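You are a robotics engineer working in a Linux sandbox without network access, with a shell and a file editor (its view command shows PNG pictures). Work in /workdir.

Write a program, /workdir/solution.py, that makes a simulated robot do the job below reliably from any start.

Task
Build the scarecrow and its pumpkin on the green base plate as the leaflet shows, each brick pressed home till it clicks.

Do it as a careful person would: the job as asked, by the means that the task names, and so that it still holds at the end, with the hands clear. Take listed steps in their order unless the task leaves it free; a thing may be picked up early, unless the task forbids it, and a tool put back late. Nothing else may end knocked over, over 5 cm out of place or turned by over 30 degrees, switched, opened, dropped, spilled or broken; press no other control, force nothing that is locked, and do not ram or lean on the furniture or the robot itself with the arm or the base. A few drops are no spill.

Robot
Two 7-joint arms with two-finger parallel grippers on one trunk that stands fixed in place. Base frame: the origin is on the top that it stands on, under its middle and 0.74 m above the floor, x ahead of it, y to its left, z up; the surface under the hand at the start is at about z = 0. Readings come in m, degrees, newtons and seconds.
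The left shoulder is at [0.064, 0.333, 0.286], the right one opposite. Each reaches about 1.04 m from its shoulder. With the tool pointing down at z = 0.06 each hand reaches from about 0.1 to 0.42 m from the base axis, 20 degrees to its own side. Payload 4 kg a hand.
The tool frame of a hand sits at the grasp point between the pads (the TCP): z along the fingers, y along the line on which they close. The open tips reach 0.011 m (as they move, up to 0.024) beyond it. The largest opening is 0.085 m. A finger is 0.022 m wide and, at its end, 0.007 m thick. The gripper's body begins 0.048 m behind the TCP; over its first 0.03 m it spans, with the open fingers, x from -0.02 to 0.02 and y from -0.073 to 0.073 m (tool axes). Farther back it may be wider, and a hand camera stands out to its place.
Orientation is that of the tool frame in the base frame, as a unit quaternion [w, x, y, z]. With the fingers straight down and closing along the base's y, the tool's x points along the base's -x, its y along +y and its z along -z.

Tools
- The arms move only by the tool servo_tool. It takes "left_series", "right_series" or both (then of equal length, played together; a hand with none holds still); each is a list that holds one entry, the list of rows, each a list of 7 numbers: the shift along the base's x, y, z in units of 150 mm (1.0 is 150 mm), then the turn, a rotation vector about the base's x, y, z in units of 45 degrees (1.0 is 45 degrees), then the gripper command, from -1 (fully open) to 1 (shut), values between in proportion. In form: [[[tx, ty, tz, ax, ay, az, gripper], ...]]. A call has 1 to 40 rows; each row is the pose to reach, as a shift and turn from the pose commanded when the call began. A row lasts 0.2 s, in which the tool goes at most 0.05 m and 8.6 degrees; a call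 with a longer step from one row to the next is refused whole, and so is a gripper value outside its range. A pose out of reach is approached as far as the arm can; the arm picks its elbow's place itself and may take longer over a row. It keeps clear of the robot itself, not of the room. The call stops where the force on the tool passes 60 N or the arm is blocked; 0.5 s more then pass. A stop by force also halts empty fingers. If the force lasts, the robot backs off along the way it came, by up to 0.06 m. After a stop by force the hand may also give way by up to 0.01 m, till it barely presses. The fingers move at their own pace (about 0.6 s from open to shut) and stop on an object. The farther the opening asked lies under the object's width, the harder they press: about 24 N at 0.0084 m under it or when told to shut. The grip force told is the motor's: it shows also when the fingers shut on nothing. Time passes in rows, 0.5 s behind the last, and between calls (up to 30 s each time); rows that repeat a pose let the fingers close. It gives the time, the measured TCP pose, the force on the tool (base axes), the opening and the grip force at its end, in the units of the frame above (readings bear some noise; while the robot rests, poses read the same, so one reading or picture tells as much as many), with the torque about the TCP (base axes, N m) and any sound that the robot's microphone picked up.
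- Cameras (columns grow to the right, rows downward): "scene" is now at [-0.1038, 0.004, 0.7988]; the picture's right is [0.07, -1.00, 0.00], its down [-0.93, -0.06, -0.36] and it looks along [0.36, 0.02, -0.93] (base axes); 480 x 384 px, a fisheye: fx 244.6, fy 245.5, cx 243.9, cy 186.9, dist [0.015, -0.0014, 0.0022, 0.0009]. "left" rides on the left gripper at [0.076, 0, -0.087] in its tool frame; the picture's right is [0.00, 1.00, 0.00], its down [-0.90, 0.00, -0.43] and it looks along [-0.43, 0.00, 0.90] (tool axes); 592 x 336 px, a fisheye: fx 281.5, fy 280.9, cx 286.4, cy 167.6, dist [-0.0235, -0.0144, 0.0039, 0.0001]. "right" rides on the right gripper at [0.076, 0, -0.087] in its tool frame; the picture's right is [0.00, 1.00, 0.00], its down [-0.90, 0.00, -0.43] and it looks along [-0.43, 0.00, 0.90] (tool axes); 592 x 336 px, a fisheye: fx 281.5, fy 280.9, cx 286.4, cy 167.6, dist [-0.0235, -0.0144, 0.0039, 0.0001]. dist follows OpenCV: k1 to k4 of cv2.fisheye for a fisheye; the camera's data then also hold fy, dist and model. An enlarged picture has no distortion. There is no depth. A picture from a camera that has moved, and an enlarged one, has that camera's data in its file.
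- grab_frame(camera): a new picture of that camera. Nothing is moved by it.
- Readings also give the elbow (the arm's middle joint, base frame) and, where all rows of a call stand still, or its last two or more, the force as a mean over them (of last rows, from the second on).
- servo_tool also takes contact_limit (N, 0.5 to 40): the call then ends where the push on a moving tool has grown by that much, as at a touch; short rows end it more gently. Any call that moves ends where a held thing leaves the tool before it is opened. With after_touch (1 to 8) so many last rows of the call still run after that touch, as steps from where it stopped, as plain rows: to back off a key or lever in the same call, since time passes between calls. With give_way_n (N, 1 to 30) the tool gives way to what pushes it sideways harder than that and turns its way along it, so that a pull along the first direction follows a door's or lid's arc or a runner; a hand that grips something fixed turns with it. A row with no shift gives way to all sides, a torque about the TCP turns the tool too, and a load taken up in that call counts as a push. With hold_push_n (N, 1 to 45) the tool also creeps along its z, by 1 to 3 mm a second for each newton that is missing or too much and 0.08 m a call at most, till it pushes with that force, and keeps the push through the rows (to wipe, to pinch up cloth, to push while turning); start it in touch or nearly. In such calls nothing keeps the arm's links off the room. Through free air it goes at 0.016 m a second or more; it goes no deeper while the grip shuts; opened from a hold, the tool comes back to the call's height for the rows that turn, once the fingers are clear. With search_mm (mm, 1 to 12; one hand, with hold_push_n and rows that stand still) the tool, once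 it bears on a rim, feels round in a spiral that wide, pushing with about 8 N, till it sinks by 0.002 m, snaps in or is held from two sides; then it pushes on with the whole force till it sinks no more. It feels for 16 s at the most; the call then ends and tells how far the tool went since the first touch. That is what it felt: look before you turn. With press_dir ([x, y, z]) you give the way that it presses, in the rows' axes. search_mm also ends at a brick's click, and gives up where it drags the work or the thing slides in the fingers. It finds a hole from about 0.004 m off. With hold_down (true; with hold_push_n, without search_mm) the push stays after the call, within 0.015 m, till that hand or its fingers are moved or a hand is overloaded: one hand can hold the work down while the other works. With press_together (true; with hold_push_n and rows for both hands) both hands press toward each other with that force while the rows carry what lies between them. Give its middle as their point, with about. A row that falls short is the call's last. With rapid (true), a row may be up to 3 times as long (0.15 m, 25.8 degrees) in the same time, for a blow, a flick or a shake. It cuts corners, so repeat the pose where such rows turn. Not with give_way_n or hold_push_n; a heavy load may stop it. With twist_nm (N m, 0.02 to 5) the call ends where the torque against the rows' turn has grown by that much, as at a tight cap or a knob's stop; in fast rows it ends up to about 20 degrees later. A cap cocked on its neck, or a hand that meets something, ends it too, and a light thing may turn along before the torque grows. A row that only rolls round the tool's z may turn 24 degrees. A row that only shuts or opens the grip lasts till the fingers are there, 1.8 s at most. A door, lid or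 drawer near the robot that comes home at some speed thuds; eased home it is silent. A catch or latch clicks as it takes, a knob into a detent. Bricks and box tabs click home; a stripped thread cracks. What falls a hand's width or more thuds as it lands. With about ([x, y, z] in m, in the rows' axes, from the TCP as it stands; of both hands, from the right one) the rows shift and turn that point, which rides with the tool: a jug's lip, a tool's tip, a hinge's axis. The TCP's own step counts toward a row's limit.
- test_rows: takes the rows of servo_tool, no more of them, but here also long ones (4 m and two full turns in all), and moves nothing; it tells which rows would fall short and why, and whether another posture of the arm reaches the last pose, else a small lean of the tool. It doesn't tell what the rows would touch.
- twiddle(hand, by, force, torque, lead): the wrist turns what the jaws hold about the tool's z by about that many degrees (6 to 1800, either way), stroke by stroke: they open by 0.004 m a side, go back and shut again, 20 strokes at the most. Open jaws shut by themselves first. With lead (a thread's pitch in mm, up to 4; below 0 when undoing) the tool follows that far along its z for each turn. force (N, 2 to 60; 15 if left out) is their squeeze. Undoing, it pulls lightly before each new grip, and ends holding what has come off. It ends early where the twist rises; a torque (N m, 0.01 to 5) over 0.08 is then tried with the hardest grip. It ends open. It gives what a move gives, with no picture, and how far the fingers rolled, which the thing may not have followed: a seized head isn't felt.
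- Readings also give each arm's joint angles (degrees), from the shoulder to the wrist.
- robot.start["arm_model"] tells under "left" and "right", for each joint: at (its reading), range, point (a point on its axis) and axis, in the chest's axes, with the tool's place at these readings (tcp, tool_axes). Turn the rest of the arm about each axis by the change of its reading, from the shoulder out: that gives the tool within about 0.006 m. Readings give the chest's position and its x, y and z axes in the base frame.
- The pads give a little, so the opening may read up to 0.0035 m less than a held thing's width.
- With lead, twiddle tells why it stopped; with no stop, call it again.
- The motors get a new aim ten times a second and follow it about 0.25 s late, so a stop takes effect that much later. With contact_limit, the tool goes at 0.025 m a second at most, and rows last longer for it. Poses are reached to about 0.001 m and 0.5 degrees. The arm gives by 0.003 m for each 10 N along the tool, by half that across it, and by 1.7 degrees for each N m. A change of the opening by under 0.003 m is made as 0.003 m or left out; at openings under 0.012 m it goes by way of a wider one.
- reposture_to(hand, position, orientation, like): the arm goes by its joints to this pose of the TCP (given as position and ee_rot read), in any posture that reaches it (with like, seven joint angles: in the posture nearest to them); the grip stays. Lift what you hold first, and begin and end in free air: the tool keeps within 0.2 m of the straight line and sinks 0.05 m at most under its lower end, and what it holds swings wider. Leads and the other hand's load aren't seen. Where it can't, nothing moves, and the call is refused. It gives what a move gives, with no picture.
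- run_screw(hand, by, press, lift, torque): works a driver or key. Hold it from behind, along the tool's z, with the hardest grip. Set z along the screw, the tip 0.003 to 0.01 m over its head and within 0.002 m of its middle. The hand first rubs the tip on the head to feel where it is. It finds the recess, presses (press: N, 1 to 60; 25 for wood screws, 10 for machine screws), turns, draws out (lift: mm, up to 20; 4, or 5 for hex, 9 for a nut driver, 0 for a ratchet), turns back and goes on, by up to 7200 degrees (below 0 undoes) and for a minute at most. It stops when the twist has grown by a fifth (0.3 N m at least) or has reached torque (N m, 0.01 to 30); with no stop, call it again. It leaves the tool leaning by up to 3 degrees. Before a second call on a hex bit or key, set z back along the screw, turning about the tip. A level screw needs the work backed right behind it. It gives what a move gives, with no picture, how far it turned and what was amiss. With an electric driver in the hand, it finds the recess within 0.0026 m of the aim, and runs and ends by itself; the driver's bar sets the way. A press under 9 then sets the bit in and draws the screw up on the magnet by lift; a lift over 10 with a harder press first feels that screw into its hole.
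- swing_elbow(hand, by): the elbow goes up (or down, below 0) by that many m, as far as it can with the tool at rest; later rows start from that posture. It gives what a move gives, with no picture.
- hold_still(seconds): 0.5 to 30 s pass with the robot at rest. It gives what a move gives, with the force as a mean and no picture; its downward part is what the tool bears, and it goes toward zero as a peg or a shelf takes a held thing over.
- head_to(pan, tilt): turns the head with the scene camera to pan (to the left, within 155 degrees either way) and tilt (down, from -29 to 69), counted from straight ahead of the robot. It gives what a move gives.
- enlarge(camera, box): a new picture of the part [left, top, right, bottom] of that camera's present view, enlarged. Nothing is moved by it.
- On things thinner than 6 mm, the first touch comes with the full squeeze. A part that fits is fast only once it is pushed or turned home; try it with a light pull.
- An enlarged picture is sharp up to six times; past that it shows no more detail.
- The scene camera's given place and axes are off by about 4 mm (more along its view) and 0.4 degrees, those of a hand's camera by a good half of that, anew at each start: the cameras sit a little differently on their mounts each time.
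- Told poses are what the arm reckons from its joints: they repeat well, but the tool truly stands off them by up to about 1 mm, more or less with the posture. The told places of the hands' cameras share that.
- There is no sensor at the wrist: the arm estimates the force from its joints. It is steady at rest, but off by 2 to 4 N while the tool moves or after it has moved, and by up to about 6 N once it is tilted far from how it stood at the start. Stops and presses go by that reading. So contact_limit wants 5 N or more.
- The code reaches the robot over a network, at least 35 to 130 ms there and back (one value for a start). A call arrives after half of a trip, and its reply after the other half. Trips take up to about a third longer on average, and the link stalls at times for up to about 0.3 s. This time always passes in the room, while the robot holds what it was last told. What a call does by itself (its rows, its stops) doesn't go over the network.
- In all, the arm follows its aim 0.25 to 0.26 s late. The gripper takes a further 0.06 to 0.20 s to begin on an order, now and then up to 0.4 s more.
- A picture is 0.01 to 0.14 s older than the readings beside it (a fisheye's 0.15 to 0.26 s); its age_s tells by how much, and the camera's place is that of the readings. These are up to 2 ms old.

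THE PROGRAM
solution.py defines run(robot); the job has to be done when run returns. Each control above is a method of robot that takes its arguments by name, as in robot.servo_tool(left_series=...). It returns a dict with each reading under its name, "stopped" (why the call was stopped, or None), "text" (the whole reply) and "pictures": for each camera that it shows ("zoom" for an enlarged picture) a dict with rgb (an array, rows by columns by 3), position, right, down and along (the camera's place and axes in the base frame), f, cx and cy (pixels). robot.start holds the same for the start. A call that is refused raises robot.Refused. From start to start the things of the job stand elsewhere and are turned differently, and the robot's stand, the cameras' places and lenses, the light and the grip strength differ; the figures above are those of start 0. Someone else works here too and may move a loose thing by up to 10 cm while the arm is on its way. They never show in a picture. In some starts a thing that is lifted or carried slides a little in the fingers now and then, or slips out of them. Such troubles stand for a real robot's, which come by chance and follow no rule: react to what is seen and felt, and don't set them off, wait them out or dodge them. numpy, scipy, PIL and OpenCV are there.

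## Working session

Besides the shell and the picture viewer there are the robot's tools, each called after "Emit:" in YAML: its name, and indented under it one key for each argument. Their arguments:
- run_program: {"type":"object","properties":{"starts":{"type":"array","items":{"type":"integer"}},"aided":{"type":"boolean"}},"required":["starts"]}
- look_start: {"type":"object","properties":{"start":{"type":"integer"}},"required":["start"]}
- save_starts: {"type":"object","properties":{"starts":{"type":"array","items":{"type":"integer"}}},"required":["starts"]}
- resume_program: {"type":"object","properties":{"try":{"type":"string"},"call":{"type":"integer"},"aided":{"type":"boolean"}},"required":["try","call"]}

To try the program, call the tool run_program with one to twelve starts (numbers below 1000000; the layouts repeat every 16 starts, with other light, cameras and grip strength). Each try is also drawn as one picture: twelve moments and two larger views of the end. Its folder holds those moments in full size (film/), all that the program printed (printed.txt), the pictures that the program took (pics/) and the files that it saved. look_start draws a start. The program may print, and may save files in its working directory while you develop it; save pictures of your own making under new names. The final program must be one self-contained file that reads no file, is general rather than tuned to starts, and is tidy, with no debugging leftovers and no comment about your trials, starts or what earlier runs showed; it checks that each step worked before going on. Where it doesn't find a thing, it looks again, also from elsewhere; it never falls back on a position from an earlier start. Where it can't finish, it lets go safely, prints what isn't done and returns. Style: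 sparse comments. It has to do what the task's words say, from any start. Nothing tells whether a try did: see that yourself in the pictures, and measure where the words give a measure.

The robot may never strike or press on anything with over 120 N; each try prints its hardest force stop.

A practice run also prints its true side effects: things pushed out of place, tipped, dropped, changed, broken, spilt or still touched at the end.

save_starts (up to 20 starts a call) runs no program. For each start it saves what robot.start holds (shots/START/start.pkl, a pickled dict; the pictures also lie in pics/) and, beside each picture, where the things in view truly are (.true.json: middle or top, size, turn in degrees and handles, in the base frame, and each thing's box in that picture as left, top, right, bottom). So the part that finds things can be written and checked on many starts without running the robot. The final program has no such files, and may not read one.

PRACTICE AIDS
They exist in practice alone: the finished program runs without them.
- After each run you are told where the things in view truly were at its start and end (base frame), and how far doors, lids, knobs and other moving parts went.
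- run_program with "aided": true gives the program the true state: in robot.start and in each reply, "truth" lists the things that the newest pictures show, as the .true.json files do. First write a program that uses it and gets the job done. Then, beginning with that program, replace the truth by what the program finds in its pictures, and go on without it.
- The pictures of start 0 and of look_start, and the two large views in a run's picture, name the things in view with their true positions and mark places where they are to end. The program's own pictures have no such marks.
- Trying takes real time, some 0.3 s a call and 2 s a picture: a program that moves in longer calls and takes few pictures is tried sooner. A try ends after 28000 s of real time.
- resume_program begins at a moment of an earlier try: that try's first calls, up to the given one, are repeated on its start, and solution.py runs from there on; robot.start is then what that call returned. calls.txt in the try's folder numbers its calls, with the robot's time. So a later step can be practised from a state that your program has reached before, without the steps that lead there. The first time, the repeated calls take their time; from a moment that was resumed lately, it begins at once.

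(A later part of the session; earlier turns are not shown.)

```bash
cd /workdir && cat src/70_job.py src/80_run.py; cat dev/debug.py
```

```text
# ---------------------------------------------------------------- handling bricks

LIGHT_PRESS, GRIP_PRESS, TOP_PRESS = 17, 25, 42  # N
ENGAGED, SEATED = 0.0035, 0.0015  # heights over the seat
DABS = [(0, 0)] * 3 + [0.0006 * turn(Z, angle)[:2, 0] for angle in (0, 180, 60, 240, 120, 300)]


def pressing_force(step):
    """Less for the bricks that overhang."""
    return TOP_PRESS if abs(step.seat[0, 3]) < 0.04 else GRIP_PRESS


class Load:
    """A brick in a hand; held is its pose in the tool's frame."""

    def __init__(self, plan):
        self.arm, self.kind, self.grasp, self.goal = plan.arm, plan.brick.kind, plan.grasp, plan.goal
        self.held, self.setbacks = inverse(plan.grasp.tool), 0

    def is_held(self):
        return abs(self.arm.width - self.grasp.width) < 0.005

    def check(self):
        if not self.is_held():
            raise Trouble(f"the {self.kind.name} is not between the fingers")

    def skin(self):
        return np.vstack([hand_skin(self.grasp.width), apply(self.held, self.kind.skin)])

    def fit(self, view):
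        """Finds the brick in a picture from its hand, also if it has slid."""
        guess, tips = view.tool @ self.held, view.tool @ shift(z=0.015)
        slides = itertools.product((0, -0.004, 0.004, -0.008, 0.008), (0, 0.004, -0.004, 0.008), (0, -8, 8, -18, 18))
        fits = []
        for x, z, pitch in sorted(slides, key=lambda s: abs(s[0]) + abs(s[1]) + 0.0004 * abs(s[2])):
            slid = tips @ shift(x, 0, z) @ turn(Y, pitch) @ inverse(tips) @ guess
            fits.append(fit_twice(view, self.kind.shape, slid, 0.002))
            if fits[-1].agreement > 0.5:
                break
        best = max(fits, key=lambda fit: fit.agreement)
        note_held(self, view, best, len(fits))  #D
        self.held = inverse(view.tool) @ best.frame
        return best.frame


class Handler(Crew):
    load = None

    def look_closely(self, plan, replan):
        """Goes over a brick and plans anew from a close look, till the hand is where the plan begins."""
        arm, kind = plan.arm, plan.brick.kind
        for _ in range(4):
            arm.opening = max(plan.grasp.opening, 0.06)
            self.bring(arm, plan.approach)
            point = plan.brick.middle
            for radius in (kind.radius + 0.035, 0.17):
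                found = [brick for brick in self.take_stock(arm, point, radius) if brick.kind is kind]
                if found:
                    break
            else:
                self.world.forget(plan.brick)
                raise (Missing if plan.brick.merit > 0.6 else Trouble)(f"the {kind.name} is not where it was")
            brick = min(found, key=lambda b: apart(b.middle, point))
            note("  seen", (brick.middle - point) * 1e3, "z", brick.solid.corners()[:, 2].min() * 1e3, "lean", lean(brick.frame), "merit", brick.merit)  #D
            plan = replan(brick, [arm])
            if plan is None:
                raise Trouble(f"the {arm.name} hand cannot take the {kind.name}")
            note_plan(plan)  #D
            distance, angle = gap(plan.approach, arm.aim)
            if distance < 0.025 and angle < 15 and brick.merit > 1:
                return plan
        self.bring(arm, plan.approach)
        return plan

    def pick(self, plan):
        arm, name = plan.arm, plan.brick.kind.name
        arm.opening = plan.grasp.opening
        near = plan.tool @ shift(z=-0.028)
        path = straight(arm.aim, plan.approach) + straight(plan.approach, near)
        self.planner.barred.append((arm, plan.tool))
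        if not arm.can_follow(path + [plan.tool]):
            raise NoWay(f"the {arm.name} hand does not get to the {name}")
        arm.go(path)
        for _ in range(2):
            stopped = arm.follow(straight(arm.aim, plan.tool, 0.005), contact_limit=8)
            if not stopped or gap(arm.tool, plan.tool)[0] < 0.002:
                break
        else:
            arm.follow(straight(arm.aim, plan.approach))
            raise Trouble(f"the fingers met something at the {name}")
        arm.grip(0)
        load = Load(plan)
        if not load.is_held():
            arm.grip(plan.grasp.opening)
            arm.follow(straight(arm.aim, plan.approach))
            raise Trouble(f"the fingers missed the {name}")
        self.load = load
        self.planner.barred.clear()
        self.world.forget(plan.brick)
        arm.go(straight(arm.aim, lifted(plan.tool), 0.02))
        load.check()

    def release(self):
        load, self.load = self.load, None
        load.arm.grip(min(load.grasp.width + 2 * RELEASE_GAP, FULL_OPENING))

    def sight(self, seat, touching=False):
        """One picture of the held brick over the structure. Returns the tool's pose with the brick seated."""
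        world, load = self.world, self.load
        arm, kind = load.arm, load.kind
        load.check()
        brick = kind.hull.placed(arm.tool @ load.held)
        below = kind.hull.placed(world.plate @ seat).grown(0.016)
        view = arm.look(np.vstack([brick.grown(0.006).corners(), below.corners(), disc(world.plate[:3, 3], 0.05)]))
        view.screens.append(kind.hull.placed(load.fit(view)).grown(0.0005))
        structure = self.fit_structure(arm, view, 0.06)
        if structure:
            note_sight(world, load, seat, view, structure)  #D
            world.plate = structure.frame
        elif not touching:
            raise Missing("the plate is not where it was")
        return moved(arm.tool, difference(world.plate @ seat @ inverse(load.held), view.tool))

    def hover(self, goal, seat):
        """Brings the held brick to just over its seat, looking on the way."""
        load, arm = self.load, self.load.arm
        self.move(arm, self.planner.above(goal, load.kind, load.held), load.skin())
        seated = self.sight(seat)
        if apart(seated[:3, 3], arm.aim[:3, 3]) > 0.012 or gap(seated, arm.aim)[1] > 25:
            raise Trouble(f"the {load.kind.name} is too far from its seat")
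        for height in (0.045, 0.012):
            rise = arm.aim[2, 3] - seated[2, 3]
            if rise > height + 0.02:
                across = straight(arm.aim, shift(z=rise) @ seated)
                down = straight(across[-1], shift(z=height) @ seated, 0.015)
                arm.go(across + down + down[-1:])
                seated = self.sight(seat)
        arm.settle(shift(z=0.007) @ seated)
        return seated

    def engage(self, seat, seated):
        """Sets the brick down and presses, anew till it slips onto the studs. Returns its height over the seat."""
        load, arm = self.load, self.load.arm
        count, force = len(self.world.built) + 1, GRIP_PRESS
        for offset in DABS:
            arm.dab(shift(*offset, 0.0015) @ seated, 0.0055)
            load.check()
            note("  dab", difference(arm.tool, seated)[:3] * 1e3, arm.force[2])  #D
            arm.press(LIGHT_PRESS, seated[2, 3] - 0.002, count)
            arm.press(force, arm.tool[2, 3] - 0.0012, count)
            held, seated = load.held, self.sight(seat, touching=True)
            height = arm.tool[2, 3] - seated[2, 3]
            if self.ear.home >= count or height < ENGAGED:
                break
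            if height > 0.007:
                arm.back_off(0.03)
                raise Trouble(f"something is under the {load.kind.name}")
            if gap(held, load.held)[0] > 0.001:
                force = LIGHT_PRESS
            # It stands on the studs: their known height tells how far the picture erred along the line of sight.
            ray = arm.tool[:3, :3] @ (load.held[:3, 3] - CAMERA_MOUNT[:3, 3])
            seated = pose(ray / ray[2] * np.clip(height - STUD_HEIGHT, -0.0007, 0.0007)) @ seated
            arm.unload()
        return height

    def set_brick(self, goal):
        world, load = self.world, self.load
        arm, seat = load.arm, inverse(world.plate) @ goal.frame
        seated = self.hover(goal, seat)
        self.ear.home = min(self.ear.home, len(world.built))
        height = self.engage(seat, seated)
        arm.unload()
        self.release()
        if self.ear.home > len(world.built) and height < SEATED:
            world.built.append(goal.step)
        else:
            world.loose.append(Brick(load.kind, shift(z=height) @ world.plate @ seat))
        top = self.planner.above(goal, load.kind, load.held)
        arm.go(straight(arm.aim, shift(z=top[2, 3] - arm.aim[2, 3]) @ arm.aim))

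    def press_on(self, arm, frame, force, count):
        """Presses on a brick's studs with the shut fingers. Returns whether so many bricks are then home."""
        if self.ear.home >= count:
            return True
        arm.grip(0)
        for tool in itertools.islice(self.planner.pressing_poses(arm, apply(frame, STUD_HEIGHT * Z)), 6):
            with contextlib.suppress(NoWay):
                self.bring(arm, shift(z=0.025) @ tool, directly=not arm.parked)
                break
        else:
            raise NoWay(f"the {arm.name} hand does not get over the brick")
        arm.settle(shift(z=0.003) @ tool)
        arm.press(force, tool[2, 3] - 0.009, count)
        arm.back_off(0.035)
        return self.ear.home >= count

    def press_home(self, step, brick):
        """Presses on a brick that stands loose on its seat, and sees what came of it."""
        world, arm = self.world, self.arm_at(brick.middle)
        seat, count, force = world.plate @ step.seat, len(world.built) + 1, pressing_force(step)
        self.ear.home = min(self.ear.home, count)
        brick.pressed = True
        clicked = self.ear.home < count and self.press_on(arm, brick.frame, force, count)
        if not clicked:
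            fit = self.look_at_structure(arm)
            world.plate, seat = fit.frame, fit.frame @ step.seat
            fit.view.screens += world.tower()
            seen = refine(fit.view, step.kind, shift(z=0.002) @ seat)
            note("  after press", difference(seen.frame, seat)[:3] * 1e3, gap(seen.frame, seat)[1], seen.merit)  #D
            if seen.merit < 0.5:
                world.forget(brick)
                return self.find_dropped(arm, step.kind, brick.middle)
            brick.frame = seen.frame
            if gap(seen.frame, seat)[0] > 0.0025 or lean(seen.frame) > 4:
                raise Trouble(f"the {step.name} does not go down")
            if not any(self.press_on(arm, seat @ spot, force + 6, count) for spot in 2 * step.spots[::-1]):
                print(f"The {step.name} sits flush, but no click was heard.")
                self.ear.home += 1
        world.forget(brick)
        world.built.append(step)

    def put_down(self, goal):
        load, arm = self.load, self.load.arm
        self.move(arm, self.planner.above(goal, load.kind, load.held), load.skin())
        load.check()
        load.fit(arm.look(load.kind.hull.placed(arm.tool @ load.held).grown(0.015).corners()))
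        tool = goal.frame @ inverse(load.held)
        arm.go(straight(arm.aim, shift(z=0.012) @ tool))
        self.lower_and_let_go(shift(z=-0.001) @ tool)

    def lower_and_let_go(self, tool):
        load, arm = self.load, self.load.arm
        arm.follow(straight(arm.aim, tool, 0.004), contact_limit=7)
        load.check()
        self.world.loose.append(Brick(load.kind, arm.tool @ load.held))
        self.release()
        arm.go(straight(arm.aim, lifted(arm.aim), 0.02))

    def deliver(self, goal):
        self.load.goal = goal
        if goal.step:
            self.set_brick(goal)
        else:
            self.put_down(goal)

    def find_dropped(self, arm, kind, point):
        """Looks for a brick round the point over which it left the fingers."""
        world = self.world
        known, below = len(world.of_kind(kind)), point * [1, 1, 0] + 0.015 * Z
        looks = [lambda: self.look_round(below), lambda: self.look_round(below, again=True)]
        if world.off_plate(point) < 0.1:
            looks.insert(0 if world.off_plate(point) < 0.01 else 1, lambda: self.look_on_structure(arm, kind))
        self.stale = True
        self.rise(arm)
        for look in looks:
            look()
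            if len(world.of_kind(kind)) > known:
                self.stale = False
                return

    def find_plate_again(self, arm):
        """Looks for the plate from higher up with the hand that holds a brick."""
        world, load = self.world, self.load
        self.move(arm, arm.chain.raised(arm.aim, max(arm.aim[2, 3], world.top() + 0.15)), load.skin())
        view = arm.look(disc(world.plate[:3, 3], 0.2))
        view.screens.append(load.kind.hull.placed(view.tool @ load.held).grown(0.001))
        fit = self.fit_structure(arm, view, 0.13)
        if fit is None:
            load.setbacks += 2
        else:
            world.plate, self.stale = fit.frame, False


# ---------------------------------------------------------------- the job

class Job(Handler):
    def carry_out(self, plan, replan):
        note_plan(plan)  #D
        if not plan.arm.calibrated:
            return self.calibrate(plan.arm)
        plan = self.look_closely(plan, replan)
        self.pick(plan)
        self.deliver(plan.goal)
        if not plan.goal.step:
            self.planner.worst_direct = np.inf

    def move_aside(self, bricks):
        """Moves the first of some bricks that can be taken to a free place. Returns whether there was one."""
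        for brick in bricks:
            plan = self.planner.aside(brick, self.arms)
            if plan:
                self.carry_out(plan, self.planner.aside)
                return True
        return False

    def place_load(self):
        """Finds a new way for a brick that is still in the hand."""
        load, arm, planner = self.load, self.load.arm, self.planner
        load.setbacks += 1
        brick, step = Brick(load.kind, arm.tool @ load.held), load.goal.step
        grasp = Grasp(inverse(load.held), load.grasp.width, load.grasp.opening, 0)
        choices = [planner.seats(step)] if step and load.setbacks < 3 else []
        if load.setbacks < 6:
            choices += [planner.put_downs(brick, upward(load.kind, frame), [arm]) for frame in (load.goal.frame, brick.frame)]
        for goals in choices:
            goal = planner.best_goal(arm, arm.joints, arm.aim, load.kind, grasp, goals, self.world.solids())[1]
            if goal:
                return self.deliver(goal)
        self.lower_and_let_go(shift(z=-brick.solid.corners()[:, 2].min()) @ arm.aim)

    def recover(self):
        """Empties the hands and brings what is known of the table up to date."""
        if self.load and self.load.is_held():
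            if self.stale and self.load.setbacks < 2:
                self.find_plate_again(self.load.arm)
            self.place_load()
        elif self.load:
            arm, kind = self.load.arm, self.load.kind
            self.release()
            self.find_dropped(arm, kind, arm.tool[:3, 3])
        if self.stale:
            self.survey()
        if self.ear.home < len(self.world.built):
            self.mend()

    def mend(self):
        """Puts things right after a joint was heard to come apart: notes what has come off and presses the rest."""
        world = self.world
        arm = self.arm_at(world.plate[:3, 3])
        fit = self.look_at_structure(arm)
        world.plate, view = fit.frame, fit.view
        for step in world.uncovered():
            points = apply(world.plate @ step.seat, step.kind.studs * [0.3, 0.3, 0])
            points = points[view.shows(points) & ~hidden(points + 0.005 * Z, view.eye, world.tower())]
            note("  there?", step.name, likeness(view.colours(points), view.white, step.kind.colour) if len(points) else None)  #D
            if len(points) and likeness(view.colours(points), view.white, step.kind.colour).max() < 0.1:
                world.built.remove(step)
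                raise Missing(f"the {step.name} has come off")
        count = len(world.built)
        for step in world.uncovered():
            for spot in step.spots:
                with contextlib.suppress(NoWay):
                    self.press_on(arm, world.plate @ step.seat @ spot, pressing_force(step), count)
        if self.ear.home < count:
            print("A joint popped and did not click again when it was pressed.")
            self.ear.home = count

    def advance(self, step):
        """Makes one move toward the next step of the leaflet."""
        world, planner = self.world, self.planner
        if not world.of_kind(step.kind):
            self.search(step.kind)
        seat = world.plate @ step.seat
        for brick in world.of_kind(step.kind):
            distance, angle = gap(step.kind.nearest_twin(brick.frame, seat), shift(z=0.003) @ seat)
            if distance < 0.0045 and angle < 4 and not brick.pressed:
                return self.press_home(step, brick)
        if self.move_aside([brick for brick in world.strays() if brick.kind is not step.kind]):
            return
        bricks = [brick for brick in world.strays() if brick.kind is step.kind] or world.of_kind(step.kind)
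        replan = functools.partial(planner.toward, step)
        plans = [plan for plan in (replan(brick, self.arms) for brick in bricks) if plan]
        best = min(plans, key=lambda p: p.cost + (0 if p.goal.step else 3) - 4 * min(p.brick.merit, 0.6), default=None)
        if best is None:
            self.clear_round(bricks[0].solid, bricks[0])
        elif best.goal.step or np.isfinite(planner.worst_direct) or lean(best.brick.frame) > 45:
            self.carry_out(best, replan)
        elif not self.move_aside([b for b in world.loose if b is not best.brick and world.off_plate(b.middle) < 0.06]):
            self.carry_out(best, replan)

    def clear_round(self, solid, brick):
        """Makes room round a brick that cannot be taken as it lies."""
        if self.planner.barred:
            return self.planner.barred.clear()
        others = sorted((b for b in self.world.loose if b is not brick), key=lambda b: solid.distance(b.middle))
        if not self.move_aside([b for b in others if solid.distance(b.middle) < 0.08]):
            self.world.forget(brick)
            raise Missing(f"the {brick.kind.name} cannot be taken")

    def make_room(self):
        """Moves a brick away that the scarecrow would box in. Returns whether there is none left."""
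        return not self.move_aside(brick for brick in self.world.loose if self.planner.boxed_in(brick, self.arms))

    def persist(self, action, tries):
        """Repeats an action, putting right what goes wrong, till it returns that it is done."""
        for _ in range(tries):
            try:
                self.recover()
                if action():
                    return True
            except (Trouble, self.robot.Refused) as trouble:
                note("!!", trouble)  #D
                self.stale |= isinstance(trouble, Missing)
        return False

    def build(self, step):
        """Makes a move toward a step, or toward an earlier one that has come off. Returns whether it is built."""
        if step not in self.world.built:
            self.advance(self.world.next_step())
        return step in self.world.built

    def work(self):
        if not self.persist(lambda: self.planner.choose_facing(self.arms) or True, 3):
            raise Stuck("the board and the plate are not to be found")
        for _ in range(2 * len(STEPS)):
            self.persist(lambda: True, 6)
            step = self.world.next_step()
            if step is None:
                return
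            if step.kind is HIPS:
                self.persist(self.make_room, 5)
            self.planner.worst_direct = 3.5
            if not self.persist(functools.partial(self.build, step), 20):
                raise Stuck(f"the {step.name} could not be set")
        raise Stuck("bricks keep coming off")

    def clear_hands(self):
        for _ in range(6):
            with contextlib.suppress(Trouble, self.robot.Refused):
                if self.load and self.load.is_held():
                    self.load.setbacks = max(self.load.setbacks, 3)
                    self.place_load()
                for arm in self.arms:
                    self.park(arm)
                return


def run(robot):
    robot = spy(robot)  #D
    job = Job(robot)
    try:
        job.work()
    except Stuck as reason:
        left = ", ".join(step.name for step in STEPS if step not in job.world.built)
        print(f"Not finished: {reason}. Still to be set: {left}.")
    job.clear_hands()


import time as _time
_S={'n':0,'t':0,'t0':_time.time()}
import pickle as _pickle
def _bare(r):
    r=dict(r); r['pictures']={k:{a:b for a,b in p.items() if a!='rgb'} for k,p in (r.get('pictures') or {}).items()}; return r
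def _log(x,mode='ab'):
    with open('calls.pkl',mode) as f: _pickle.dump(x,f)
class spy:
    def __init__(s,r): _S['spied']=1; s._r=r; _log(('start',None,_bare(r.start)),'wb')
    def __getattr__(s,k):
        v=getattr(s._r,k)
        if k in('start','Refused'): return v
        def f(**kw):
            _S['n']+=1
            try: r=v(**kw)
            except Exception as e:
                _log((k,None,str(e))); raise
            _S['t']=r.get('time',_S['t']); _log((k,kw if k!='test_rows' else None,_bare(r))); return r
        return f
def _f(x):
    if isinstance(x,(float,np.floating)): return '%.2f'%x
    if isinstance(x,np.ndarray): return '['+' '.join(('%.2f' if abs(v)<10 else '%.0f')%v for v in x.ravel())+']'
    return str(x)
def note(*a):
    line=' '.join(['#%d %.0fs'%(_S['n'],_S['t']),*map(_f,a)])
    if 'spied' in _S:
        with open('log.txt','a') as f: f.write(line+'\n')
        if a[0]=='!!': print(line[:110])
    elif a[0]!='facing': print(line)
def note_reply(arm,options):
    extra=[l[:150] for l in arm.reply['text'].split('\n') if l.strip() and 'joints allow' not in l and not l.startswith(('time','left_','right_','chest','head'))]
    if [e for e in extra if e!='heard: click']: note('    >','F',np.array(arm.reading('wrist_force')),'z',arm.tool[2,3]*1e3,'w',arm.width*1e3,extra)
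def note_plan(p): note('plan',p.arm.name,p.brick.kind.name,p.brick.middle*1e3,'->',p.goal.step.name if p.goal.step else p.goal.frame[:3,3]*1e3,'cost',p.cost,'tilt',180-lean(p.tool),'w',round(p.grasp.opening*1e3))
def note_stock(w):
    note('plate',w.plate[:3,3]*1e3,heading(w.plate))
    note(len(w.loose),'; '.join('%s %d,%d %.0f %.2f'%(b.kind.name.replace(' brick',''),*b.middle[:2]*1e3,lean(b.frame),b.merit) for b in w.loose))
def _d(a,b):
    m=inverse(b)@a; return np.r_[m[:3,3]*1e3,np.degrees(rotation_vector(m))]
def note_held(load,view,fit,n):
    _S['held']='slid %s n%d sup %s'%(_f(np.round(np.array(gap(inverse(view.tool)@fit.frame,load.held))*[1e3,1],1)),n,_f(np.array([fit.outline,fit.detail])))
    if not load.goal.step: note('  held',_S['held'])
def note_sight(w,load,seat,view,st):
    b=shift(z=-load.kind.height)
    d=difference(view.tool@load.held@b,st.frame@seat@b); R=view.tool[:3,:3]; x=unit(R[:,0]*[1,1,0]); M=np.array([x,np.cross(Z,x),Z])
    note('  sight miss',np.round(np.r_[M@d[:3]*1e3,np.degrees(M@d[3:])],1),_S['held'],'plate',np.round(np.array(gap(st.frame,w.plate))*[1e3,1],1),np.array([st.outline,st.detail]))
def note_curve(c,clicks):
    if len(c)<2: return
    p0=c[0][0]; note('  press',' '.join('%.1f:%.0f'%((p0-p)[2]*1e3,f[2]) for p,f in c),'| side',c[-1][1][:2],'moved',(c[-1][0]-p0)[:2]*1e3,'CLICK'*clicks)
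```

Emit:
run_program:
  starts: [2,5,7,8,11,12,13,14,15]

```text
start 2: the program ran to its end; ended at 37 s after 18 calls; force stops 0; side effects: none; picture: runs/025_start2/film.png
truly, at the start (base frame, m): green base plate middle [0.323, -0.24, 0.014], turned 93.0 degrees; brown two-by-three brick middle [0.136, -0.468, 0.012], turned -3.0 degrees; brown two-by-three brick middle [0.186, -0.387, 0.012], turned -79.0 degrees; blue two-by-two brick middle [0.453, 0.035, 0.016], turned 152.0 degrees; blue two-by-two brick middle [0.374, 0.122, 0.016], turned 51.0 degrees; blue two-by-six brick middle [0.401, -0.059, 0.021], turned -129.0 degrees; red two-by-four brick middle [0.437, -0.429, 0.019], turned 178.0 degrees; red two-by-eight brick middle [0.31, -0.048, 0.021], turned 90.0 degrees; yellow two-by-two brick middle [0.344, -0.341, 0.021], turned 13.0 degrees; yellow two-by-two brick middle [0.167, -0.079, 0.012], turned -130.0 degrees; orange round brick middle [0.238, -0.075, 0.021], turned -132.0 degrees; black two-by-four building plate middle [0.331, -0.542, 0.014], turned 111.0 degrees; black two-by-two brick middle [0.246, -0.579, 0.016], turned -77.0 degrees; orange round brick middle [0.131, 0.031, 0.012], turned 46.0 degrees; scarecrow leaflet middle [0.588, -0.165, 0.133], turned -88.0 degrees; orange t-shirt middle [0.317, -0.742, 0.033], its own corners (two of the hem, then the upper outer ends) [[0.262, -0.773, 0.006], [0.273, -0.707, 0.006], [0.298, -0.658, 0.008], [0.345, -0.766, 0.005]], the middle of its top edge [0.317, -0.68, 0.031], 21% lying open
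truly, at the end (base frame, m): green base plate middle [0.323, -0.24, 0.014], turned 93.0 degrees; brown two-by-three brick middle [0.136, -0.468, 0.012], turned -3.0 degrees; brown two-by-three brick middle [0.186, -0.387, 0.012], turned -79.0 degrees; blue two-by-two brick middle [0.453, 0.035, 0.016], turned 152.0 degrees; blue two-by-two brick middle [0.374, 0.122, 0.016], turned 51.0 degrees; blue two-by-six brick middle [0.401, -0.059, 0.021], turned -129.0 degrees; red two-by-four brick middle [0.437, -0.429, 0.019], turned 178.0 degrees; red two-by-eight brick middle [0.31, -0.048, 0.021], turned 90.0 degrees; yellow two-by-two brick middle [0.344, -0.341, 0.021], turned 13.0 degrees; yellow two-by-two brick middle [0.167, -0.079, 0.012], turned -130.0 degrees; orange round brick middle [0.238, -0.075, 0.021], turned -132.0 degrees; black two-by-four building plate middle [0.331, -0.542, 0.014], turned 111.0 degrees; black two-by-two brick middle [0.246, -0.579, 0.016], turned -77.0 degrees; orange round brick middle [0.131, 0.031, 0.012], turned 46.0 degrees
board [341 -231] [341 -231] 90.00 0.43 111.90; leaflet [585 -167] -88.10 0.47; bin [314 -744] 91.10 0.60; 12

start 5: the program ran to its end; ended at 26 s after 18 calls; force stops 0; side effects: none; picture: runs/025_start5/film.png
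truly, at the start (base frame, m): green base plate middle [0.333, -0.207, 0.014], turned 120.0 degrees; brown two-by-three brick middle [0.211, -0.529, 0.019], turned -164.0 degrees; brown two-by-three brick middle [0.087, -0.426, 0.012], turned -38.0 degrees; blue two-by-two brick middle [0.44, 0.0, 0.018], turned -37.0 degrees; blue two-by-two brick middle [0.292, 0.083, 0.021], turned -85.0 degrees; blue two-by-six brick middle [0.385, 0.106, 0.019], turned -14.0 degrees; red two-by-four brick middle [0.311, -0.381, 0.021], turned 87.0 degrees; red two-by-eight brick middle [0.31, -0.048, 0.021], turned 90.0 degrees; yellow two-by-two brick middle [0.465, -0.286, 0.012], turned -16.0 degrees; yellow two-by-two brick middle [0.218, 0.129, 0.012], turned -94.0 degrees; orange round brick middle [0.231, 0.077, 0.021], turned -15.0 degrees; black two-by-four building plate middle [0.365, -0.465, 0.014], turned -79.0 degrees; black two-by-two brick middle [0.213, -0.444, 0.019], turned 58.0 degrees; orange round brick middle [0.133, -0.037, 0.012], turned -43.0 degrees; brick play board middle [0.325, -0.23, 0.005], turned -90.0 degrees; scarecrow leaflet middle [0.619, -0.189, 0.133], turned -92.0 degrees
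truly, at the end (base frame, m): green base plate middle [0.333, -0.207, 0.014], turned 120.0 degrees; brown two-by-three brick middle [0.211, -0.529, 0.019], turned -164.0 degrees; brown two-by-three brick middle [0.087, -0.426, 0.012], turned -38.0 degrees; blue two-by-two brick middle [0.44, 0.0, 0.018], turned -37.0 degrees; blue two-by-two brick middle [0.292, 0.083, 0.021], turned -85.0 degrees; blue two-by-six brick middle [0.385, 0.106, 0.019], turned -14.0 degrees; red two-by-four brick middle [0.311, -0.381, 0.021], turned 87.0 degrees; red two-by-eight brick middle [0.31, -0.048, 0.021], turned 90.0 degrees; yellow two-by-two brick middle [0.465, -0.286, 0.012], turned -16.0 degrees; yellow two-by-two brick middle [0.218, 0.129, 0.012], turned -94.0 degrees; orange round brick middle [0.231, 0.077, 0.021], turned -15.0 degrees; black two-by-four building plate middle [0.365, -0.465, 0.014], turned -79.0 degrees; black two-by-two brick middle [0.213, -0.444, 0.019], turned 58.0 degrees; orange round brick middle [0.133, -0.037, 0.012], turned -43.0 degrees
board [325 -218] [325 -218] 90.90 0.41 111.90; leaflet [600 -181] -92.10 0.40; bin [299 -724] 82.00 0.60; 11

start 7: the program ran to its end; ended at 28 s after 18 calls; force stops 0; side effects: none; picture: runs/025_start7/film.png
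truly, at the start (base frame, m): green base plate middle [0.354, -0.147, 0.014], turned 83.0 degrees; brown two-by-three brick middle [0.116, -0.443, 0.012], turned 102.0 degrees; brown two-by-three brick middle [0.156, -0.294, 0.012], turned -163.0 degrees; blue two-by-two brick middle [0.374, 0.011, 0.021], turned 64.0 degrees; blue two-by-two brick middle [0.46, 0.04, 0.012], turned -2.0 degrees; blue two-by-six brick middle [0.383, 0.226, 0.018], turned 87.0 degrees; red two-by-four brick middle [0.313, -0.331, 0.021], turned -94.0 degrees; red two-by-eight brick middle [0.31, 0.052, 0.021], turned 90.0 degrees; yellow two-by-two brick middle [0.448, -0.07, 0.017], turned -140.0 degrees; yellow two-by-two brick middle [0.092, 0.167, 0.012], turned 131.0 degrees; orange round brick middle [0.126, 0.031, 0.012], turned -13.0 degrees; black two-by-four building plate middle [0.391, -0.375, 0.014], turned -91.0 degrees; black two-by-two brick middle [0.26, -0.311, 0.021], turned -159.0 degrees; orange round brick middle [0.206, 0.052, 0.016], turned -86.0 degrees; brick play board middle [0.325, -0.13, 0.005], turned -90.0 degrees; scarecrow leaflet middle [0.603, -0.088, 0.133], turned -92.0 degrees
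truly, at the end (base frame, m): green base plate middle [0.354, -0.147, 0.014], turned 83.0 degrees; brown two-by-three brick middle [0.116, -0.443, 0.012], turned 102.0 degrees; brown two-by-three brick middle [0.156, -0.294, 0.012], turned -163.0 degrees; blue two-by-two brick middle [0.374, 0.011, 0.021], turned 64.0 degrees; blue two-by-two brick middle [0.46, 0.04, 0.012], turned -2.0 degrees; blue two-by-six brick middle [0.383, 0.226, 0.018], turned 87.0 degrees; red two-by-four brick middle [0.313, -0.331, 0.021], turned -94.0 degrees; red two-by-eight brick middle [0.31, 0.052, 0.021], turned 90.0 degrees; yellow two-by-two brick middle [0.448, -0.07, 0.017], turned -140.0 degrees; yellow two-by-two brick middle [0.092, 0.167, 0.012], turned 131.0 degrees; orange round brick middle [0.126, 0.031, 0.012], turned -13.0 degrees; black two-by-four building plate middle [0.391, -0.375, 0.014], turned -91.0 degrees; black two-by-two brick middle [0.26, -0.311, 0.021], turned -159.0 degrees; orange round brick middle [0.206, 0.052, 0.016], turned -86.0 degrees
board [322 -126] [322 -126] 89.70 0.53 111.90; leaflet [581 -86] -91.70 0.48; bin [302 -638] 88.60 0.53; 12

start 8: the program ran to its end; ended at 26 s after 18 calls; force stops 0; side effects: none; picture: runs/025_start8/film.png
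truly, at the start (base frame, m): green base plate middle [0.402, -0.08, 0.014], turned -2.0 degrees; brown two-by-three brick middle [0.728, -0.146, 0.017], turned -93.0 degrees; brown two-by-three brick middle [0.579, -0.21, 0.012], turned -16.0 degrees; blue two-by-two brick middle [0.225, 0.076, 0.021], turned 172.0 degrees; blue two-by-two brick middle [0.079, 0.103, 0.016], turned 135.0 degrees; blue two-by-six brick middle [0.13, 0.032, 0.021], turned 178.0 degrees; red two-by-four brick middle [0.684, 0.025, 0.021], turned -1.0 degrees; red two-by-eight brick middle [0.215, -0.038, 0.021], turned -179.0 degrees; yellow two-by-two brick middle [0.381, 0.059, 0.021], turned -72.0 degrees; yellow two-by-two brick middle [0.149, -0.281, 0.012], turned 71.0 degrees; orange round brick middle [0.073, -0.094, 0.021], turned -147.0 degrees; black two-by-four building plate middle [0.558, -0.062, 0.014], turned 169.0 degrees; black two-by-two brick middle [0.547, -0.124, 0.021], turned 178.0 degrees; orange round brick middle [0.181, -0.16, 0.012], turned -30.0 degrees; scarecrow leaflet middle [0.368, 0.233, 0.133], turned 2.0 degrees; brick play board middle [0.397, -0.023, 0.005], turned 0.0 degrees
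truly, at the end (base frame, m): green base plate middle [0.402, -0.08, 0.014], turned -2.0 degrees; brown two-by-three brick middle [0.728, -0.146, 0.017], turned -93.0 degrees; brown two-by-three brick middle [0.579, -0.21, 0.012], turned -16.0 degrees; blue two-by-two brick middle [0.225, 0.076, 0.021], turned 172.0 degrees; blue two-by-two brick middle [0.079, 0.103, 0.016], turned 135.0 degrees; blue two-by-six brick middle [0.13, 0.032, 0.021], turned 178.0 degrees; red two-by-four brick middle [0.684, 0.025, 0.021], turned -1.0 degrees; red two-by-eight brick middle [0.215, -0.038, 0.021], turned -179.0 degrees; yellow two-by-two brick middle [0.381, 0.059, 0.021], turned -72.0 degrees; yellow two-by-two brick middle [0.149, -0.281, 0.012], turned 71.0 degrees; orange round brick middle [0.073, -0.094, 0.021], turned -147.0 degrees; black two-by-four building plate middle [0.558, -0.062, 0.014], turned 169.0 degrees; black two-by-two brick middle [0.547, -0.124, 0.021], turned 178.0 degrees; orange round brick middle [0.181, -0.16, 0.012], turned -30.0 degrees
board [404 -15] [400 -15] -179.40 0.66 301.10; leaflet [380 220] 2.30 0.65; bin [894 -36] 85.90 0.80; 13

start 11: the program ran to its end; ended at 28 s after 18 calls; force stops 0; side effects: none; picture: runs/025_start11/film.png
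truly, at the start (base frame, m): green base plate middle [0.314, -0.255, 0.014], turned -48.0 degrees; brown two-by-three brick middle [0.114, -0.406, 0.012], turned 177.0 degrees; brown two-by-three brick middle [0.262, -0.448, 0.021], turned 180.0 degrees; blue two-by-two brick middle [0.31, 0.073, 0.021], turned -32.0 degrees; blue two-by-two brick middle [0.411, 0.13, 0.012], turned 3.0 degrees; blue two-by-six brick middle [0.411, 0.027, 0.021], turned -107.0 degrees; red two-by-four brick middle [0.412, -0.439, 0.021], turned 115.0 degrees; red two-by-eight brick middle [0.31, -0.048, 0.021], turned 90.0 degrees; yellow two-by-two brick middle [0.46, -0.245, 0.012], turned -123.0 degrees; yellow two-by-two brick middle [0.165, 0.036, 0.012], turned -86.0 degrees; orange round brick middle [0.226, -0.032, 0.021], turned 24.0 degrees; black two-by-four building plate middle [0.314, -0.529, 0.014], turned -62.0 degrees; black two-by-two brick middle [0.186, -0.571, 0.012], turned 136.0 degrees; orange round brick middle [0.109, -0.048, 0.012], turned 144.0 degrees; orange t-shirt middle [0.317, -0.742, 0.033], its own corners (two of the hem, then the upper outer ends) [[0.262, -0.773, 0.006], [0.273, -0.707, 0.006], [0.298, -0.658, 0.008], [0.344, -0.766, 0.005]], the middle of its top edge [0.317, -0.68, 0.031], 21% lying open; small laundry bin middle [0.305, -0.735, 0.038], turned -90.0 degrees
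truly, at the end (base frame, m): green base plate middle [0.314, -0.255, 0.014], turned -48.0 degrees; brown two-by-three brick middle [0.114, -0.406, 0.012], turned 177.0 degrees; brown two-by-three brick middle [0.262, -0.448, 0.021], turned 180.0 degrees; blue two-by-two brick middle [0.31, 0.073, 0.021], turned -32.0 degrees; blue two-by-two brick middle [0.411, 0.13, 0.012], turned 3.0 degrees; blue two-by-six brick middle [0.411, 0.027, 0.021], turned -107.0 degrees; red two-by-four brick middle [0.412, -0.439, 0.021], turned 115.0 degrees; red two-by-eight brick middle [0.31, -0.048, 0.021], turned 90.0 degrees; yellow two-by-two brick middle [0.46, -0.245, 0.012], turned -123.0 degrees; yellow two-by-two brick middle [0.165, 0.036, 0.012], turned -86.0 degrees; orange round brick middle [0.226, -0.032, 0.021], turned 24.0 degrees; black two-by-four building plate middle [0.314, -0.529, 0.014], turned -62.0 degrees; black two-by-two brick middle [0.186, -0.571, 0.012], turned 136.0 degrees; orange round brick middle [0.109, -0.048, 0.012], turned 144.0 degrees
board [330 -230] [330 -230] 89.60 0.48 111.90; leaflet [596 -202] -94.50 0.44; bin [300 -737] 82.40 0.59; 11

start 12: the program ran to its end; ended at 24 s after 18 calls; force stops 0; side effects: none; picture: runs/025_start12/film.png
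truly, at the start (base frame, m): green base plate middle [0.327, -0.212, 0.014], turned 104.0 degrees; brown two-by-three brick middle [0.104, -0.445, 0.012], turned 96.0 degrees; brown two-by-three brick middle [0.262, -0.413, 0.021], turned -82.0 degrees; blue two-by-two brick middle [0.387, -0.026, 0.021], turned -175.0 degrees; blue two-by-two brick middle [0.462, 0.074, 0.012], turned -7.0 degrees; blue two-by-six brick middle [0.358, 0.063, 0.021], turned 1.0 degrees; red two-by-four brick middle [0.391, -0.408, 0.021], turned 68.0 degrees; red two-by-eight brick middle [0.31, -0.048, 0.021], turned 90.0 degrees; yellow two-by-two brick middle [0.448, -0.215, 0.017], turned -134.0 degrees; yellow two-by-two brick middle [0.19, 0.053, 0.012], turned -170.0 degrees; orange round brick middle [0.192, -0.073, 0.012], turned 120.0 degrees; black two-by-four building plate middle [0.339, -0.559, 0.014], turned 26.0 degrees; black two-by-two brick middle [0.188, -0.415, 0.012], turned 59.0 degrees; orange round brick middle [0.262, 0.115, 0.016], turned 160.0 degrees; scarecrow leaflet middle [0.617, -0.233, 0.133], turned -88.0 degrees; orange t-shirt middle [0.317, -0.742, 0.033], its own corners (two of the hem, then the upper outer ends) [[0.262, -0.773, 0.006], [0.273, -0.707, 0.006], [0.298, -0.658, 0.008], [0.345, -0.766, 0.005]], the middle of its top edge [0.317, -0.68, 0.031], 21% lying open
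truly, at the end (base frame, m): green base plate middle [0.327, -0.212, 0.014], turned 104.0 degrees; brown two-by-three brick middle [0.104, -0.445, 0.012], turned 96.0 degrees; brown two-by-three brick middle [0.262, -0.413, 0.021], turned -82.0 degrees; blue two-by-two brick middle [0.387, -0.026, 0.021], turned -175.0 degrees; blue two-by-two brick middle [0.462, 0.074, 0.012], turned -7.0 degrees; blue two-by-six brick middle [0.358, 0.063, 0.021], turned 1.0 degrees; red two-by-four brick middle [0.391, -0.408, 0.021], turned 68.0 degrees; red two-by-eight brick middle [0.31, -0.048, 0.021], turned 90.0 degrees; yellow two-by-two brick middle [0.448, -0.215, 0.017], turned -134.0 degrees; yellow two-by-two brick middle [0.19, 0.053, 0.012], turned -170.0 degrees; orange round brick middle [0.192, -0.073, 0.012], turned 120.0 degrees; black two-by-four building plate middle [0.339, -0.559, 0.014], turned 26.0 degrees; black two-by-two brick middle [0.188, -0.415, 0.012], turned 59.0 degrees; orange round brick middle [0.262, 0.115, 0.016], turned 160.0 degrees
board [325 -223] [325 -222] 90.00 0.52 111.90; leaflet [600 -223] -89.70 0.41; bin [300 -720] 81.40 0.61; 12

start 13: the program ran to its end; ended at 26 s after 16 calls; force stops 0; side effects: none; picture: runs/025_start13/film.png
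truly, at the start (base frame, m): green base plate middle [0.475, -0.003, 0.014], turned -121.0 degrees; brown two-by-three brick middle [0.625, -0.218, 0.012], turned -174.0 degrees; brown two-by-three brick middle [0.699, -0.22, 0.012], turned -42.0 degrees; blue two-by-two brick middle [0.27, 0.04, 0.021], turned 52.0 degrees; blue two-by-two brick middle [0.247, 0.11, 0.012], turned 39.0 degrees; blue two-by-six brick middle [0.121, -0.02, 0.017], turned -51.0 degrees; red two-by-four brick middle [0.675, -0.078, 0.021], turned 11.0 degrees; red two-by-eight brick middle [0.298, -0.04, 0.021], turned -180.0 degrees; yellow two-by-two brick middle [0.599, -0.05, 0.021], turned -133.0 degrees; yellow two-by-two brick middle [0.185, -0.256, 0.012], turned -48.0 degrees; orange round brick middle [0.12, -0.133, 0.012], turned -128.0 degrees; black two-by-four building plate middle [0.718, 0.077, 0.014], turned 179.0 degrees; black two-by-two brick middle [0.83, -0.119, 0.012], turned -114.0 degrees; orange round brick middle [0.218, -0.19, 0.012], turned -157.0 degrees; scarecrow leaflet middle [0.426, 0.289, 0.133], turned 1.0 degrees; brick play board middle [0.48, -0.025, 0.005], turned 0.0 degrees
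truly, at the end (base frame, m): green base plate middle [0.475, -0.003, 0.014], turned -121.0 degrees; brown two-by-three brick middle [0.625, -0.218, 0.012], turned -174.0 degrees; brown two-by-three brick middle [0.699, -0.22, 0.012], turned -42.0 degrees; blue two-by-two brick middle [0.27, 0.04, 0.021], turned 52.0 degrees; blue two-by-two brick middle [0.247, 0.11, 0.012], turned 39.0 degrees; blue two-by-six brick middle [0.121, -0.02, 0.017], turned -51.0 degrees; red two-by-four brick middle [0.675, -0.078, 0.021], turned 11.0 degrees; red two-by-eight brick middle [0.298, -0.04, 0.021], turned -180.0 degrees; yellow two-by-two brick middle [0.599, -0.05, 0.021], turned -133.0 degrees; yellow two-by-two brick middle [0.185, -0.256, 0.012], turned -48.0 degrees; orange round brick middle [0.12, -0.133, 0.012], turned -128.0 degrees; black two-by-four building plate middle [0.718, 0.077, 0.014], turned 179.0 degrees; black two-by-two brick middle [0.83, -0.119, 0.012], turned -114.0 degrees; orange round brick middle [0.218, -0.19, 0.012], turned -157.0 degrees
board [478 -15] [480 -17] 0.30 0.86 318.10; leaflet [430 276] 0.60 0.69; bin [986 -36] 94.20 0.86; 13

start 14: the program ran to its end; ended at 26 s after 18 calls; force stops 0; side effects: none; picture: runs/025_start14/film.png
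truly, at the start (base frame, m): green base plate middle [0.369, 0.129, 0.014], turned -8.0 degrees; brown two-by-three brick middle [0.187, -0.129, 0.012], turned 158.0 degrees; brown two-by-three brick middle [0.124, -0.009, 0.012], turned 53.0 degrees; blue two-by-two brick middle [0.361, 0.373, 0.021], turned -131.0 degrees; blue two-by-two brick middle [0.455, 0.504, 0.012], turned -5.0 degrees; blue two-by-six brick middle [0.387, 0.477, 0.021], turned 96.0 degrees; red two-by-four brick middle [0.435, -0.03, 0.02], turned 8.0 degrees; red two-by-eight brick middle [0.31, 0.352, 0.021], turned 90.0 degrees; yellow two-by-two brick middle [0.401, 0.242, 0.021], turned 123.0 degrees; yellow two-by-two brick middle [0.186, 0.407, 0.012], turned 80.0 degrees; orange round brick middle [0.217, 0.498, 0.016], turned 40.0 degrees; black two-by-four building plate middle [0.328, -0.151, 0.014], turned 31.0 degrees; black two-by-two brick middle [0.26, -0.036, 0.021], turned -170.0 degrees; orange round brick middle [0.207, 0.318, 0.016], turned 133.0 degrees; scarecrow leaflet middle [0.594, 0.04, 0.133], turned -88.0 degrees; brick play board middle [0.325, 0.17, 0.005], turned -90.0 degrees
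truly, at the end (base frame, m): green base plate middle [0.369, 0.129, 0.014], turned -8.0 degrees; brown two-by-three brick middle [0.187, -0.129, 0.012], turned 158.0 degrees; brown two-by-three brick middle [0.124, -0.009, 0.012], turned 53.0 degrees; blue two-by-two brick middle [0.361, 0.373, 0.021], turned -131.0 degrees; blue two-by-two brick middle [0.455, 0.504, 0.012], turned -5.0 degrees; blue two-by-six brick middle [0.387, 0.477, 0.021], turned 96.0 degrees; red two-by-four brick middle [0.435, -0.03, 0.02], turned 8.0 degrees; red two-by-eight brick middle [0.31, 0.352, 0.021], turned 90.0 degrees; yellow two-by-two brick middle [0.401, 0.242, 0.021], turned 123.0 degrees; yellow two-by-two brick middle [0.186, 0.407, 0.012], turned 80.0 degrees; orange round brick middle [0.217, 0.498, 0.016], turned 40.0 degrees; black two-by-four building plate middle [0.328, -0.151, 0.014], turned 31.0 degrees; black two-by-two brick middle [0.26, -0.036, 0.021], turned -170.0 degrees; orange round brick middle [0.207, 0.318, 0.016], turned 133.0 degrees
board [332 177] [332 178] 89.70 0.40 111.90; leaflet [581 50] -88.00 0.43; bin [309 -327] 90.00 0.77; 12

start 15: the program ran to its end; ended at 28 s after 18 calls; force stops 0; side effects: none; picture: runs/025_start15/film.png
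truly, at the start (base frame, m): green base plate middle [0.332, -0.232, 0.014], turned 122.0 degrees; brown two-by-three brick middle [0.127, -0.459, 0.012], turned 112.0 degrees; brown two-by-three brick middle [0.245, -0.374, 0.021], turned 91.0 degrees; blue two-by-two brick middle [0.443, 0.11, 0.012], turned 47.0 degrees; blue two-by-two brick middle [0.455, -0.02, 0.012], turned -84.0 degrees; blue two-by-six brick middle [0.358, 0.082, 0.021], turned -46.0 degrees; red two-by-four brick middle [0.426, -0.44, 0.021], turned -112.0 degrees; red two-by-eight brick middle [0.31, -0.048, 0.021], turned 90.0 degrees; yellow two-by-two brick middle [0.32, -0.348, 0.021], turned 43.0 degrees; yellow two-by-two brick middle [0.224, 0.128, 0.012], turned 158.0 degrees; orange round brick middle [0.147, -0.081, 0.012], turned -134.0 degrees; black two-by-four building plate middle [0.309, -0.419, 0.014], turned -131.0 degrees; black two-by-two brick middle [0.223, -0.499, 0.021], turned -87.0 degrees; orange round brick middle [0.238, -0.003, 0.021], turned 141.0 degrees; brick play board middle [0.325, -0.23, 0.005], turned -90.0 degrees; orange t-shirt middle [0.317, -0.742, 0.033], its own corners (two of the hem, then the upper outer ends) [[0.262, -0.773, 0.006], [0.273, -0.707, 0.006], [0.298, -0.658, 0.008], [0.345, -0.766, 0.005]], the middle of its top edge [0.317, -0.68, 0.031], 21% lying open
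truly, at the end (base frame, m): green base plate middle [0.332, -0.232, 0.014], turned 122.0 degrees; brown two-by-three brick middle [0.127, -0.459, 0.012], turned 112.0 degrees; brown two-by-three brick middle [0.245, -0.374, 0.021], turned 91.0 degrees; blue two-by-two brick middle [0.443, 0.11, 0.012], turned 47.0 degrees; blue two-by-two brick middle [0.455, -0.02, 0.012], turned -84.0 degrees; blue two-by-six brick middle [0.358, 0.082, 0.021], turned -46.0 degrees; red two-by-four brick middle [0.426, -0.44, 0.021], turned -112.0 degrees; red two-by-eight brick middle [0.31, -0.048, 0.021], turned 90.0 degrees; yellow two-by-two brick middle [0.32, -0.348, 0.021], turned 43.0 degrees; yellow two-by-two brick middle [0.224, 0.128, 0.012], turned 158.0 degrees; orange round brick middle [0.147, -0.081, 0.012], turned -134.0 degrees; black two-by-four building plate middle [0.309, -0.419, 0.014], turned -131.0 degrees; black two-by-two brick middle [0.223, -0.499, 0.021], turned -87.0 degrees; orange round brick middle [0.238, -0.003, 0.021], turned 141.0 degrees
board [326 -226] [326 -226] 89.70 0.41 111.90; leaflet [588 -213] -90.90 0.39; bin [299 -735] 81.10 0.58; 11
```

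```bash
cd /workdir && cat dev/ed.py && cat dev/common.py | head -80 && ls runs | tail -12 && ls runs/025_start2/pics
```

```text
def sub(path, old, new, count=1):
    path='/workdir/src/'+path if '/' not in path else path
    s=open(path).read(); assert old in s,(path,old); open(path,'w').write(s.replace(old,new,count))
def between(path, a, b, new):
    path='/workdir/src/'+path if '/' not in path else path
    s=open(path).read(); i=s.index(a); j=s.index(b,i) if b else len(s); open(path,'w').write(s[:i]+new+s[j:])
import sys,glob,pickle,time,json
def load(*parts):
    g={}
    for f in sorted(glob.glob('/workdir/src/*.py')):
        if not parts or any(f.split('/')[-1].startswith(str(p)) for p in parts):
            exec(compile(open(f).read(),f,'exec'),g)
    exec(open('/workdir/dev/debug.py').read(),g)
    return g
NAMES={'green base plate':'BASE','brown two-by-three brick':'FOOT','blue two-by-two brick':'LEG','blue two-by-six brick':'HIPS','red two-by-four brick':'CHEST','red two-by-eight brick':'ARMS','yellow two-by-two brick':'HAND','orange round brick':'ROUND','black two-by-four building plate':'BRIM','black two-by-two brick':'HAT'}
import re,os
def truth(run,when='start'):
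    "parse 'truly' line kept in runs/<run>/truth.txt, else shots"
    start=int(run.split('start')[1]); out={}
    for c in ('scene','left','right'):
        t=json.load(open(f'/workdir/shots/{start%16}/pics/000_{c}.true.json')); t=t if isinstance(t,list) else t['things']
        for x in t:
            if 'size' in x: out[(x['name'],tuple(x['centre']))]=x
    return list(out.values())
def pic(g,run,n):
    f=glob.glob(f'/workdir/runs/{run}/pics/{n:03d}_*.png')[0]; c=json.load(open(f[:-3]+'json'))
    return g['View'](g['cv2'].imread(f)[...,::-1].copy(),g['camera_frame'](c),c['f'],c['cx'],c['cy'])
def draw(g,im,v,shape,frame,col=(255,255,0),k=1):
    ed=shape.seen_from(g['apply'](g['inverse'](frame),v.eye))
    for p in (v.project(g['apply'](frame,ed[:,:3]))+.5)*k-.5: g['cv2'].circle(im,(int(round(p[0])),int(round(p[1]))),0,col,-1)
def true_world(g,i):
    "World from saved truth; tilted bricks get leaned over the nearest board edge"
    import numpy as np
    class R: pass
    r=R(); r.start=pickle.load(open(f'/workdir/shots/{i}/start.pkl','rb'))
    arms=[g['Arm'](r,h,None) for h in('left','right')]
    w=g['World']([a.chain.shoulder for a in arms]); T=truth(f'start{i}')
    shift,turn,Z=g['shift'],g['turn'],g['Z']
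    fr=lambda x,z=0: shift(*x['centre'][:2],z)@turn(Z,x['yaw'])
    w.board=shift(.325,-.23)@turn(Z,-90); w.leaflet=shift(.57,-.23)@turn(Z,-90)
    for x in T:
        if 'board' in x['name']: w.board=fr(x)
        if 'leaflet' in x['name']: w.leaflet=fr(x)@shift(y=-.02)
        if 'green' in x['name']: w.plate=fr(x,.0154)
    w.bin=w.board@shift(.505,-.02)
    for x in T:
        if x['name'] in NAMES and 'green' not in x['name']:
            k=g[NAMES[x['name']]]; p=g['apply'](g['inverse'](w.board),x['centre'])
            j=(np.abs(p[:2])-[.33,.105]).argmax(); out=w.board[:3,j]*np.sign(p[j])
            A=turn(np.cross(Z,out),x['tilt'])@turn(Z,x['yaw'])
            w.loose.append(g['Brick'](k,g['pose'](x['centre'],A[:3,:3])@g['inverse'](k.hull.frame)))
            b=w.loose[-1]; b.frame=shift(z=x['foot_top_z'][0]-g['apply'](b.frame,k.body.corners())[:,2].min())@b.frame
    return w,arms
class Replay:
    "stands in for the robot: hands out the recorded replies of a run in order"
    class Refused(Exception): pass
    def __init__(s,run):
        import cv2
        s.dir=glob.glob(f'/workdir/runs/{run}*')[0]; s.log=[]
        with open(s.dir+'/calls.pkl','rb') as f:
            while True:
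                try: s.log.append(pickle.load(f))
                except EOFError: break
        s.files=[f for f in sorted(glob.glob(s.dir+'/pics/*.png'),key=lambda f:int(os.path.basename(f).split('_')[0])) if not os.path.basename(f).startswith('000')]
        s.start=s.log[0][2]; s.n=0; k=0
        for c,p in s.start['pictures'].items():
            f=f'{s.dir}/pics/000_{c}.png'
            if os.path.exists(f): p['rgb']=cv2.imread(f)[...,::-1].copy()
        for name,kw,r in s.log[1:]:
            if isinstance(r,dict):
                for p in r['pictures'].values(): p['file']=s.files[k]; k+=1
    def reply(s,n):
        import cv2
        r=s.log[n][2]
        if not isinstance(r,dict): raise s.Refused(r)
        for p in r['pictures'].values(): p['rgb']=cv2.imread(p['file'])[...,::-1].copy()
        return r
    def __getattr__(s,k):
        def f(**kw):
            s.n+=1
            assert s.log[s.n][0]==k,(s.n,s.log[s.n][0],k)
            return s.reply(s.n)
        return f
def job_at(g,n):
    d=pickle.load(open(f'/tmp/world_{n}.pkl','rb'))
    class R: start=d['start']
023_start41
023_start42
024_start38
025_start11
025_start12
025_start13
025_start14
025_start15
025_start2
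025_start5
025_start7
025_start8
000_left.json
000_left.png
000_right.json
000_right.png
000_scene.json
000_scene.png
010_scene.json
010_scene.png
011_zoom.json
011_zoom.png
012_zoom.json
012_zoom.png
013_zoom.json
013_zoom.png
014_zoom.json
014_zoom.png
015_zoom.json
015_zoom.png
016_zoom.json
016_zoom.png
017_zoom.json
017_zoom.png
018_zoom.json
018_zoom.png
019_zoom.json
019_zoom.png
020_zoom.json
020_zoom.png
```

```bash
cd /workdir && python3 -c "
import cv2,numpy as np
a=[cv2.imread(f'runs/025_start2/pics/{n}.png') for n in ('010_scene','011_zoom','012_zoom','014_zoom')]
print([x.shape for x in a])
a=[cv2.resize(x,(480,480*x.shape[0]//x.shape[1])) for x in a]
h=max(x.shape[0] for x in a); a=[np.pad(x,((0,h-x.shape[0]),(0,0),(0,0))) for x in a]
cv2.imwrite('/tmp/m.png',np.vstack([np.hstack(a[:2]),np.hstack(a[2:])]))
"
```

```text
[(384, 480, 3), (480, 480, 3), (480, 480, 3), (480, 480, 3)]
```

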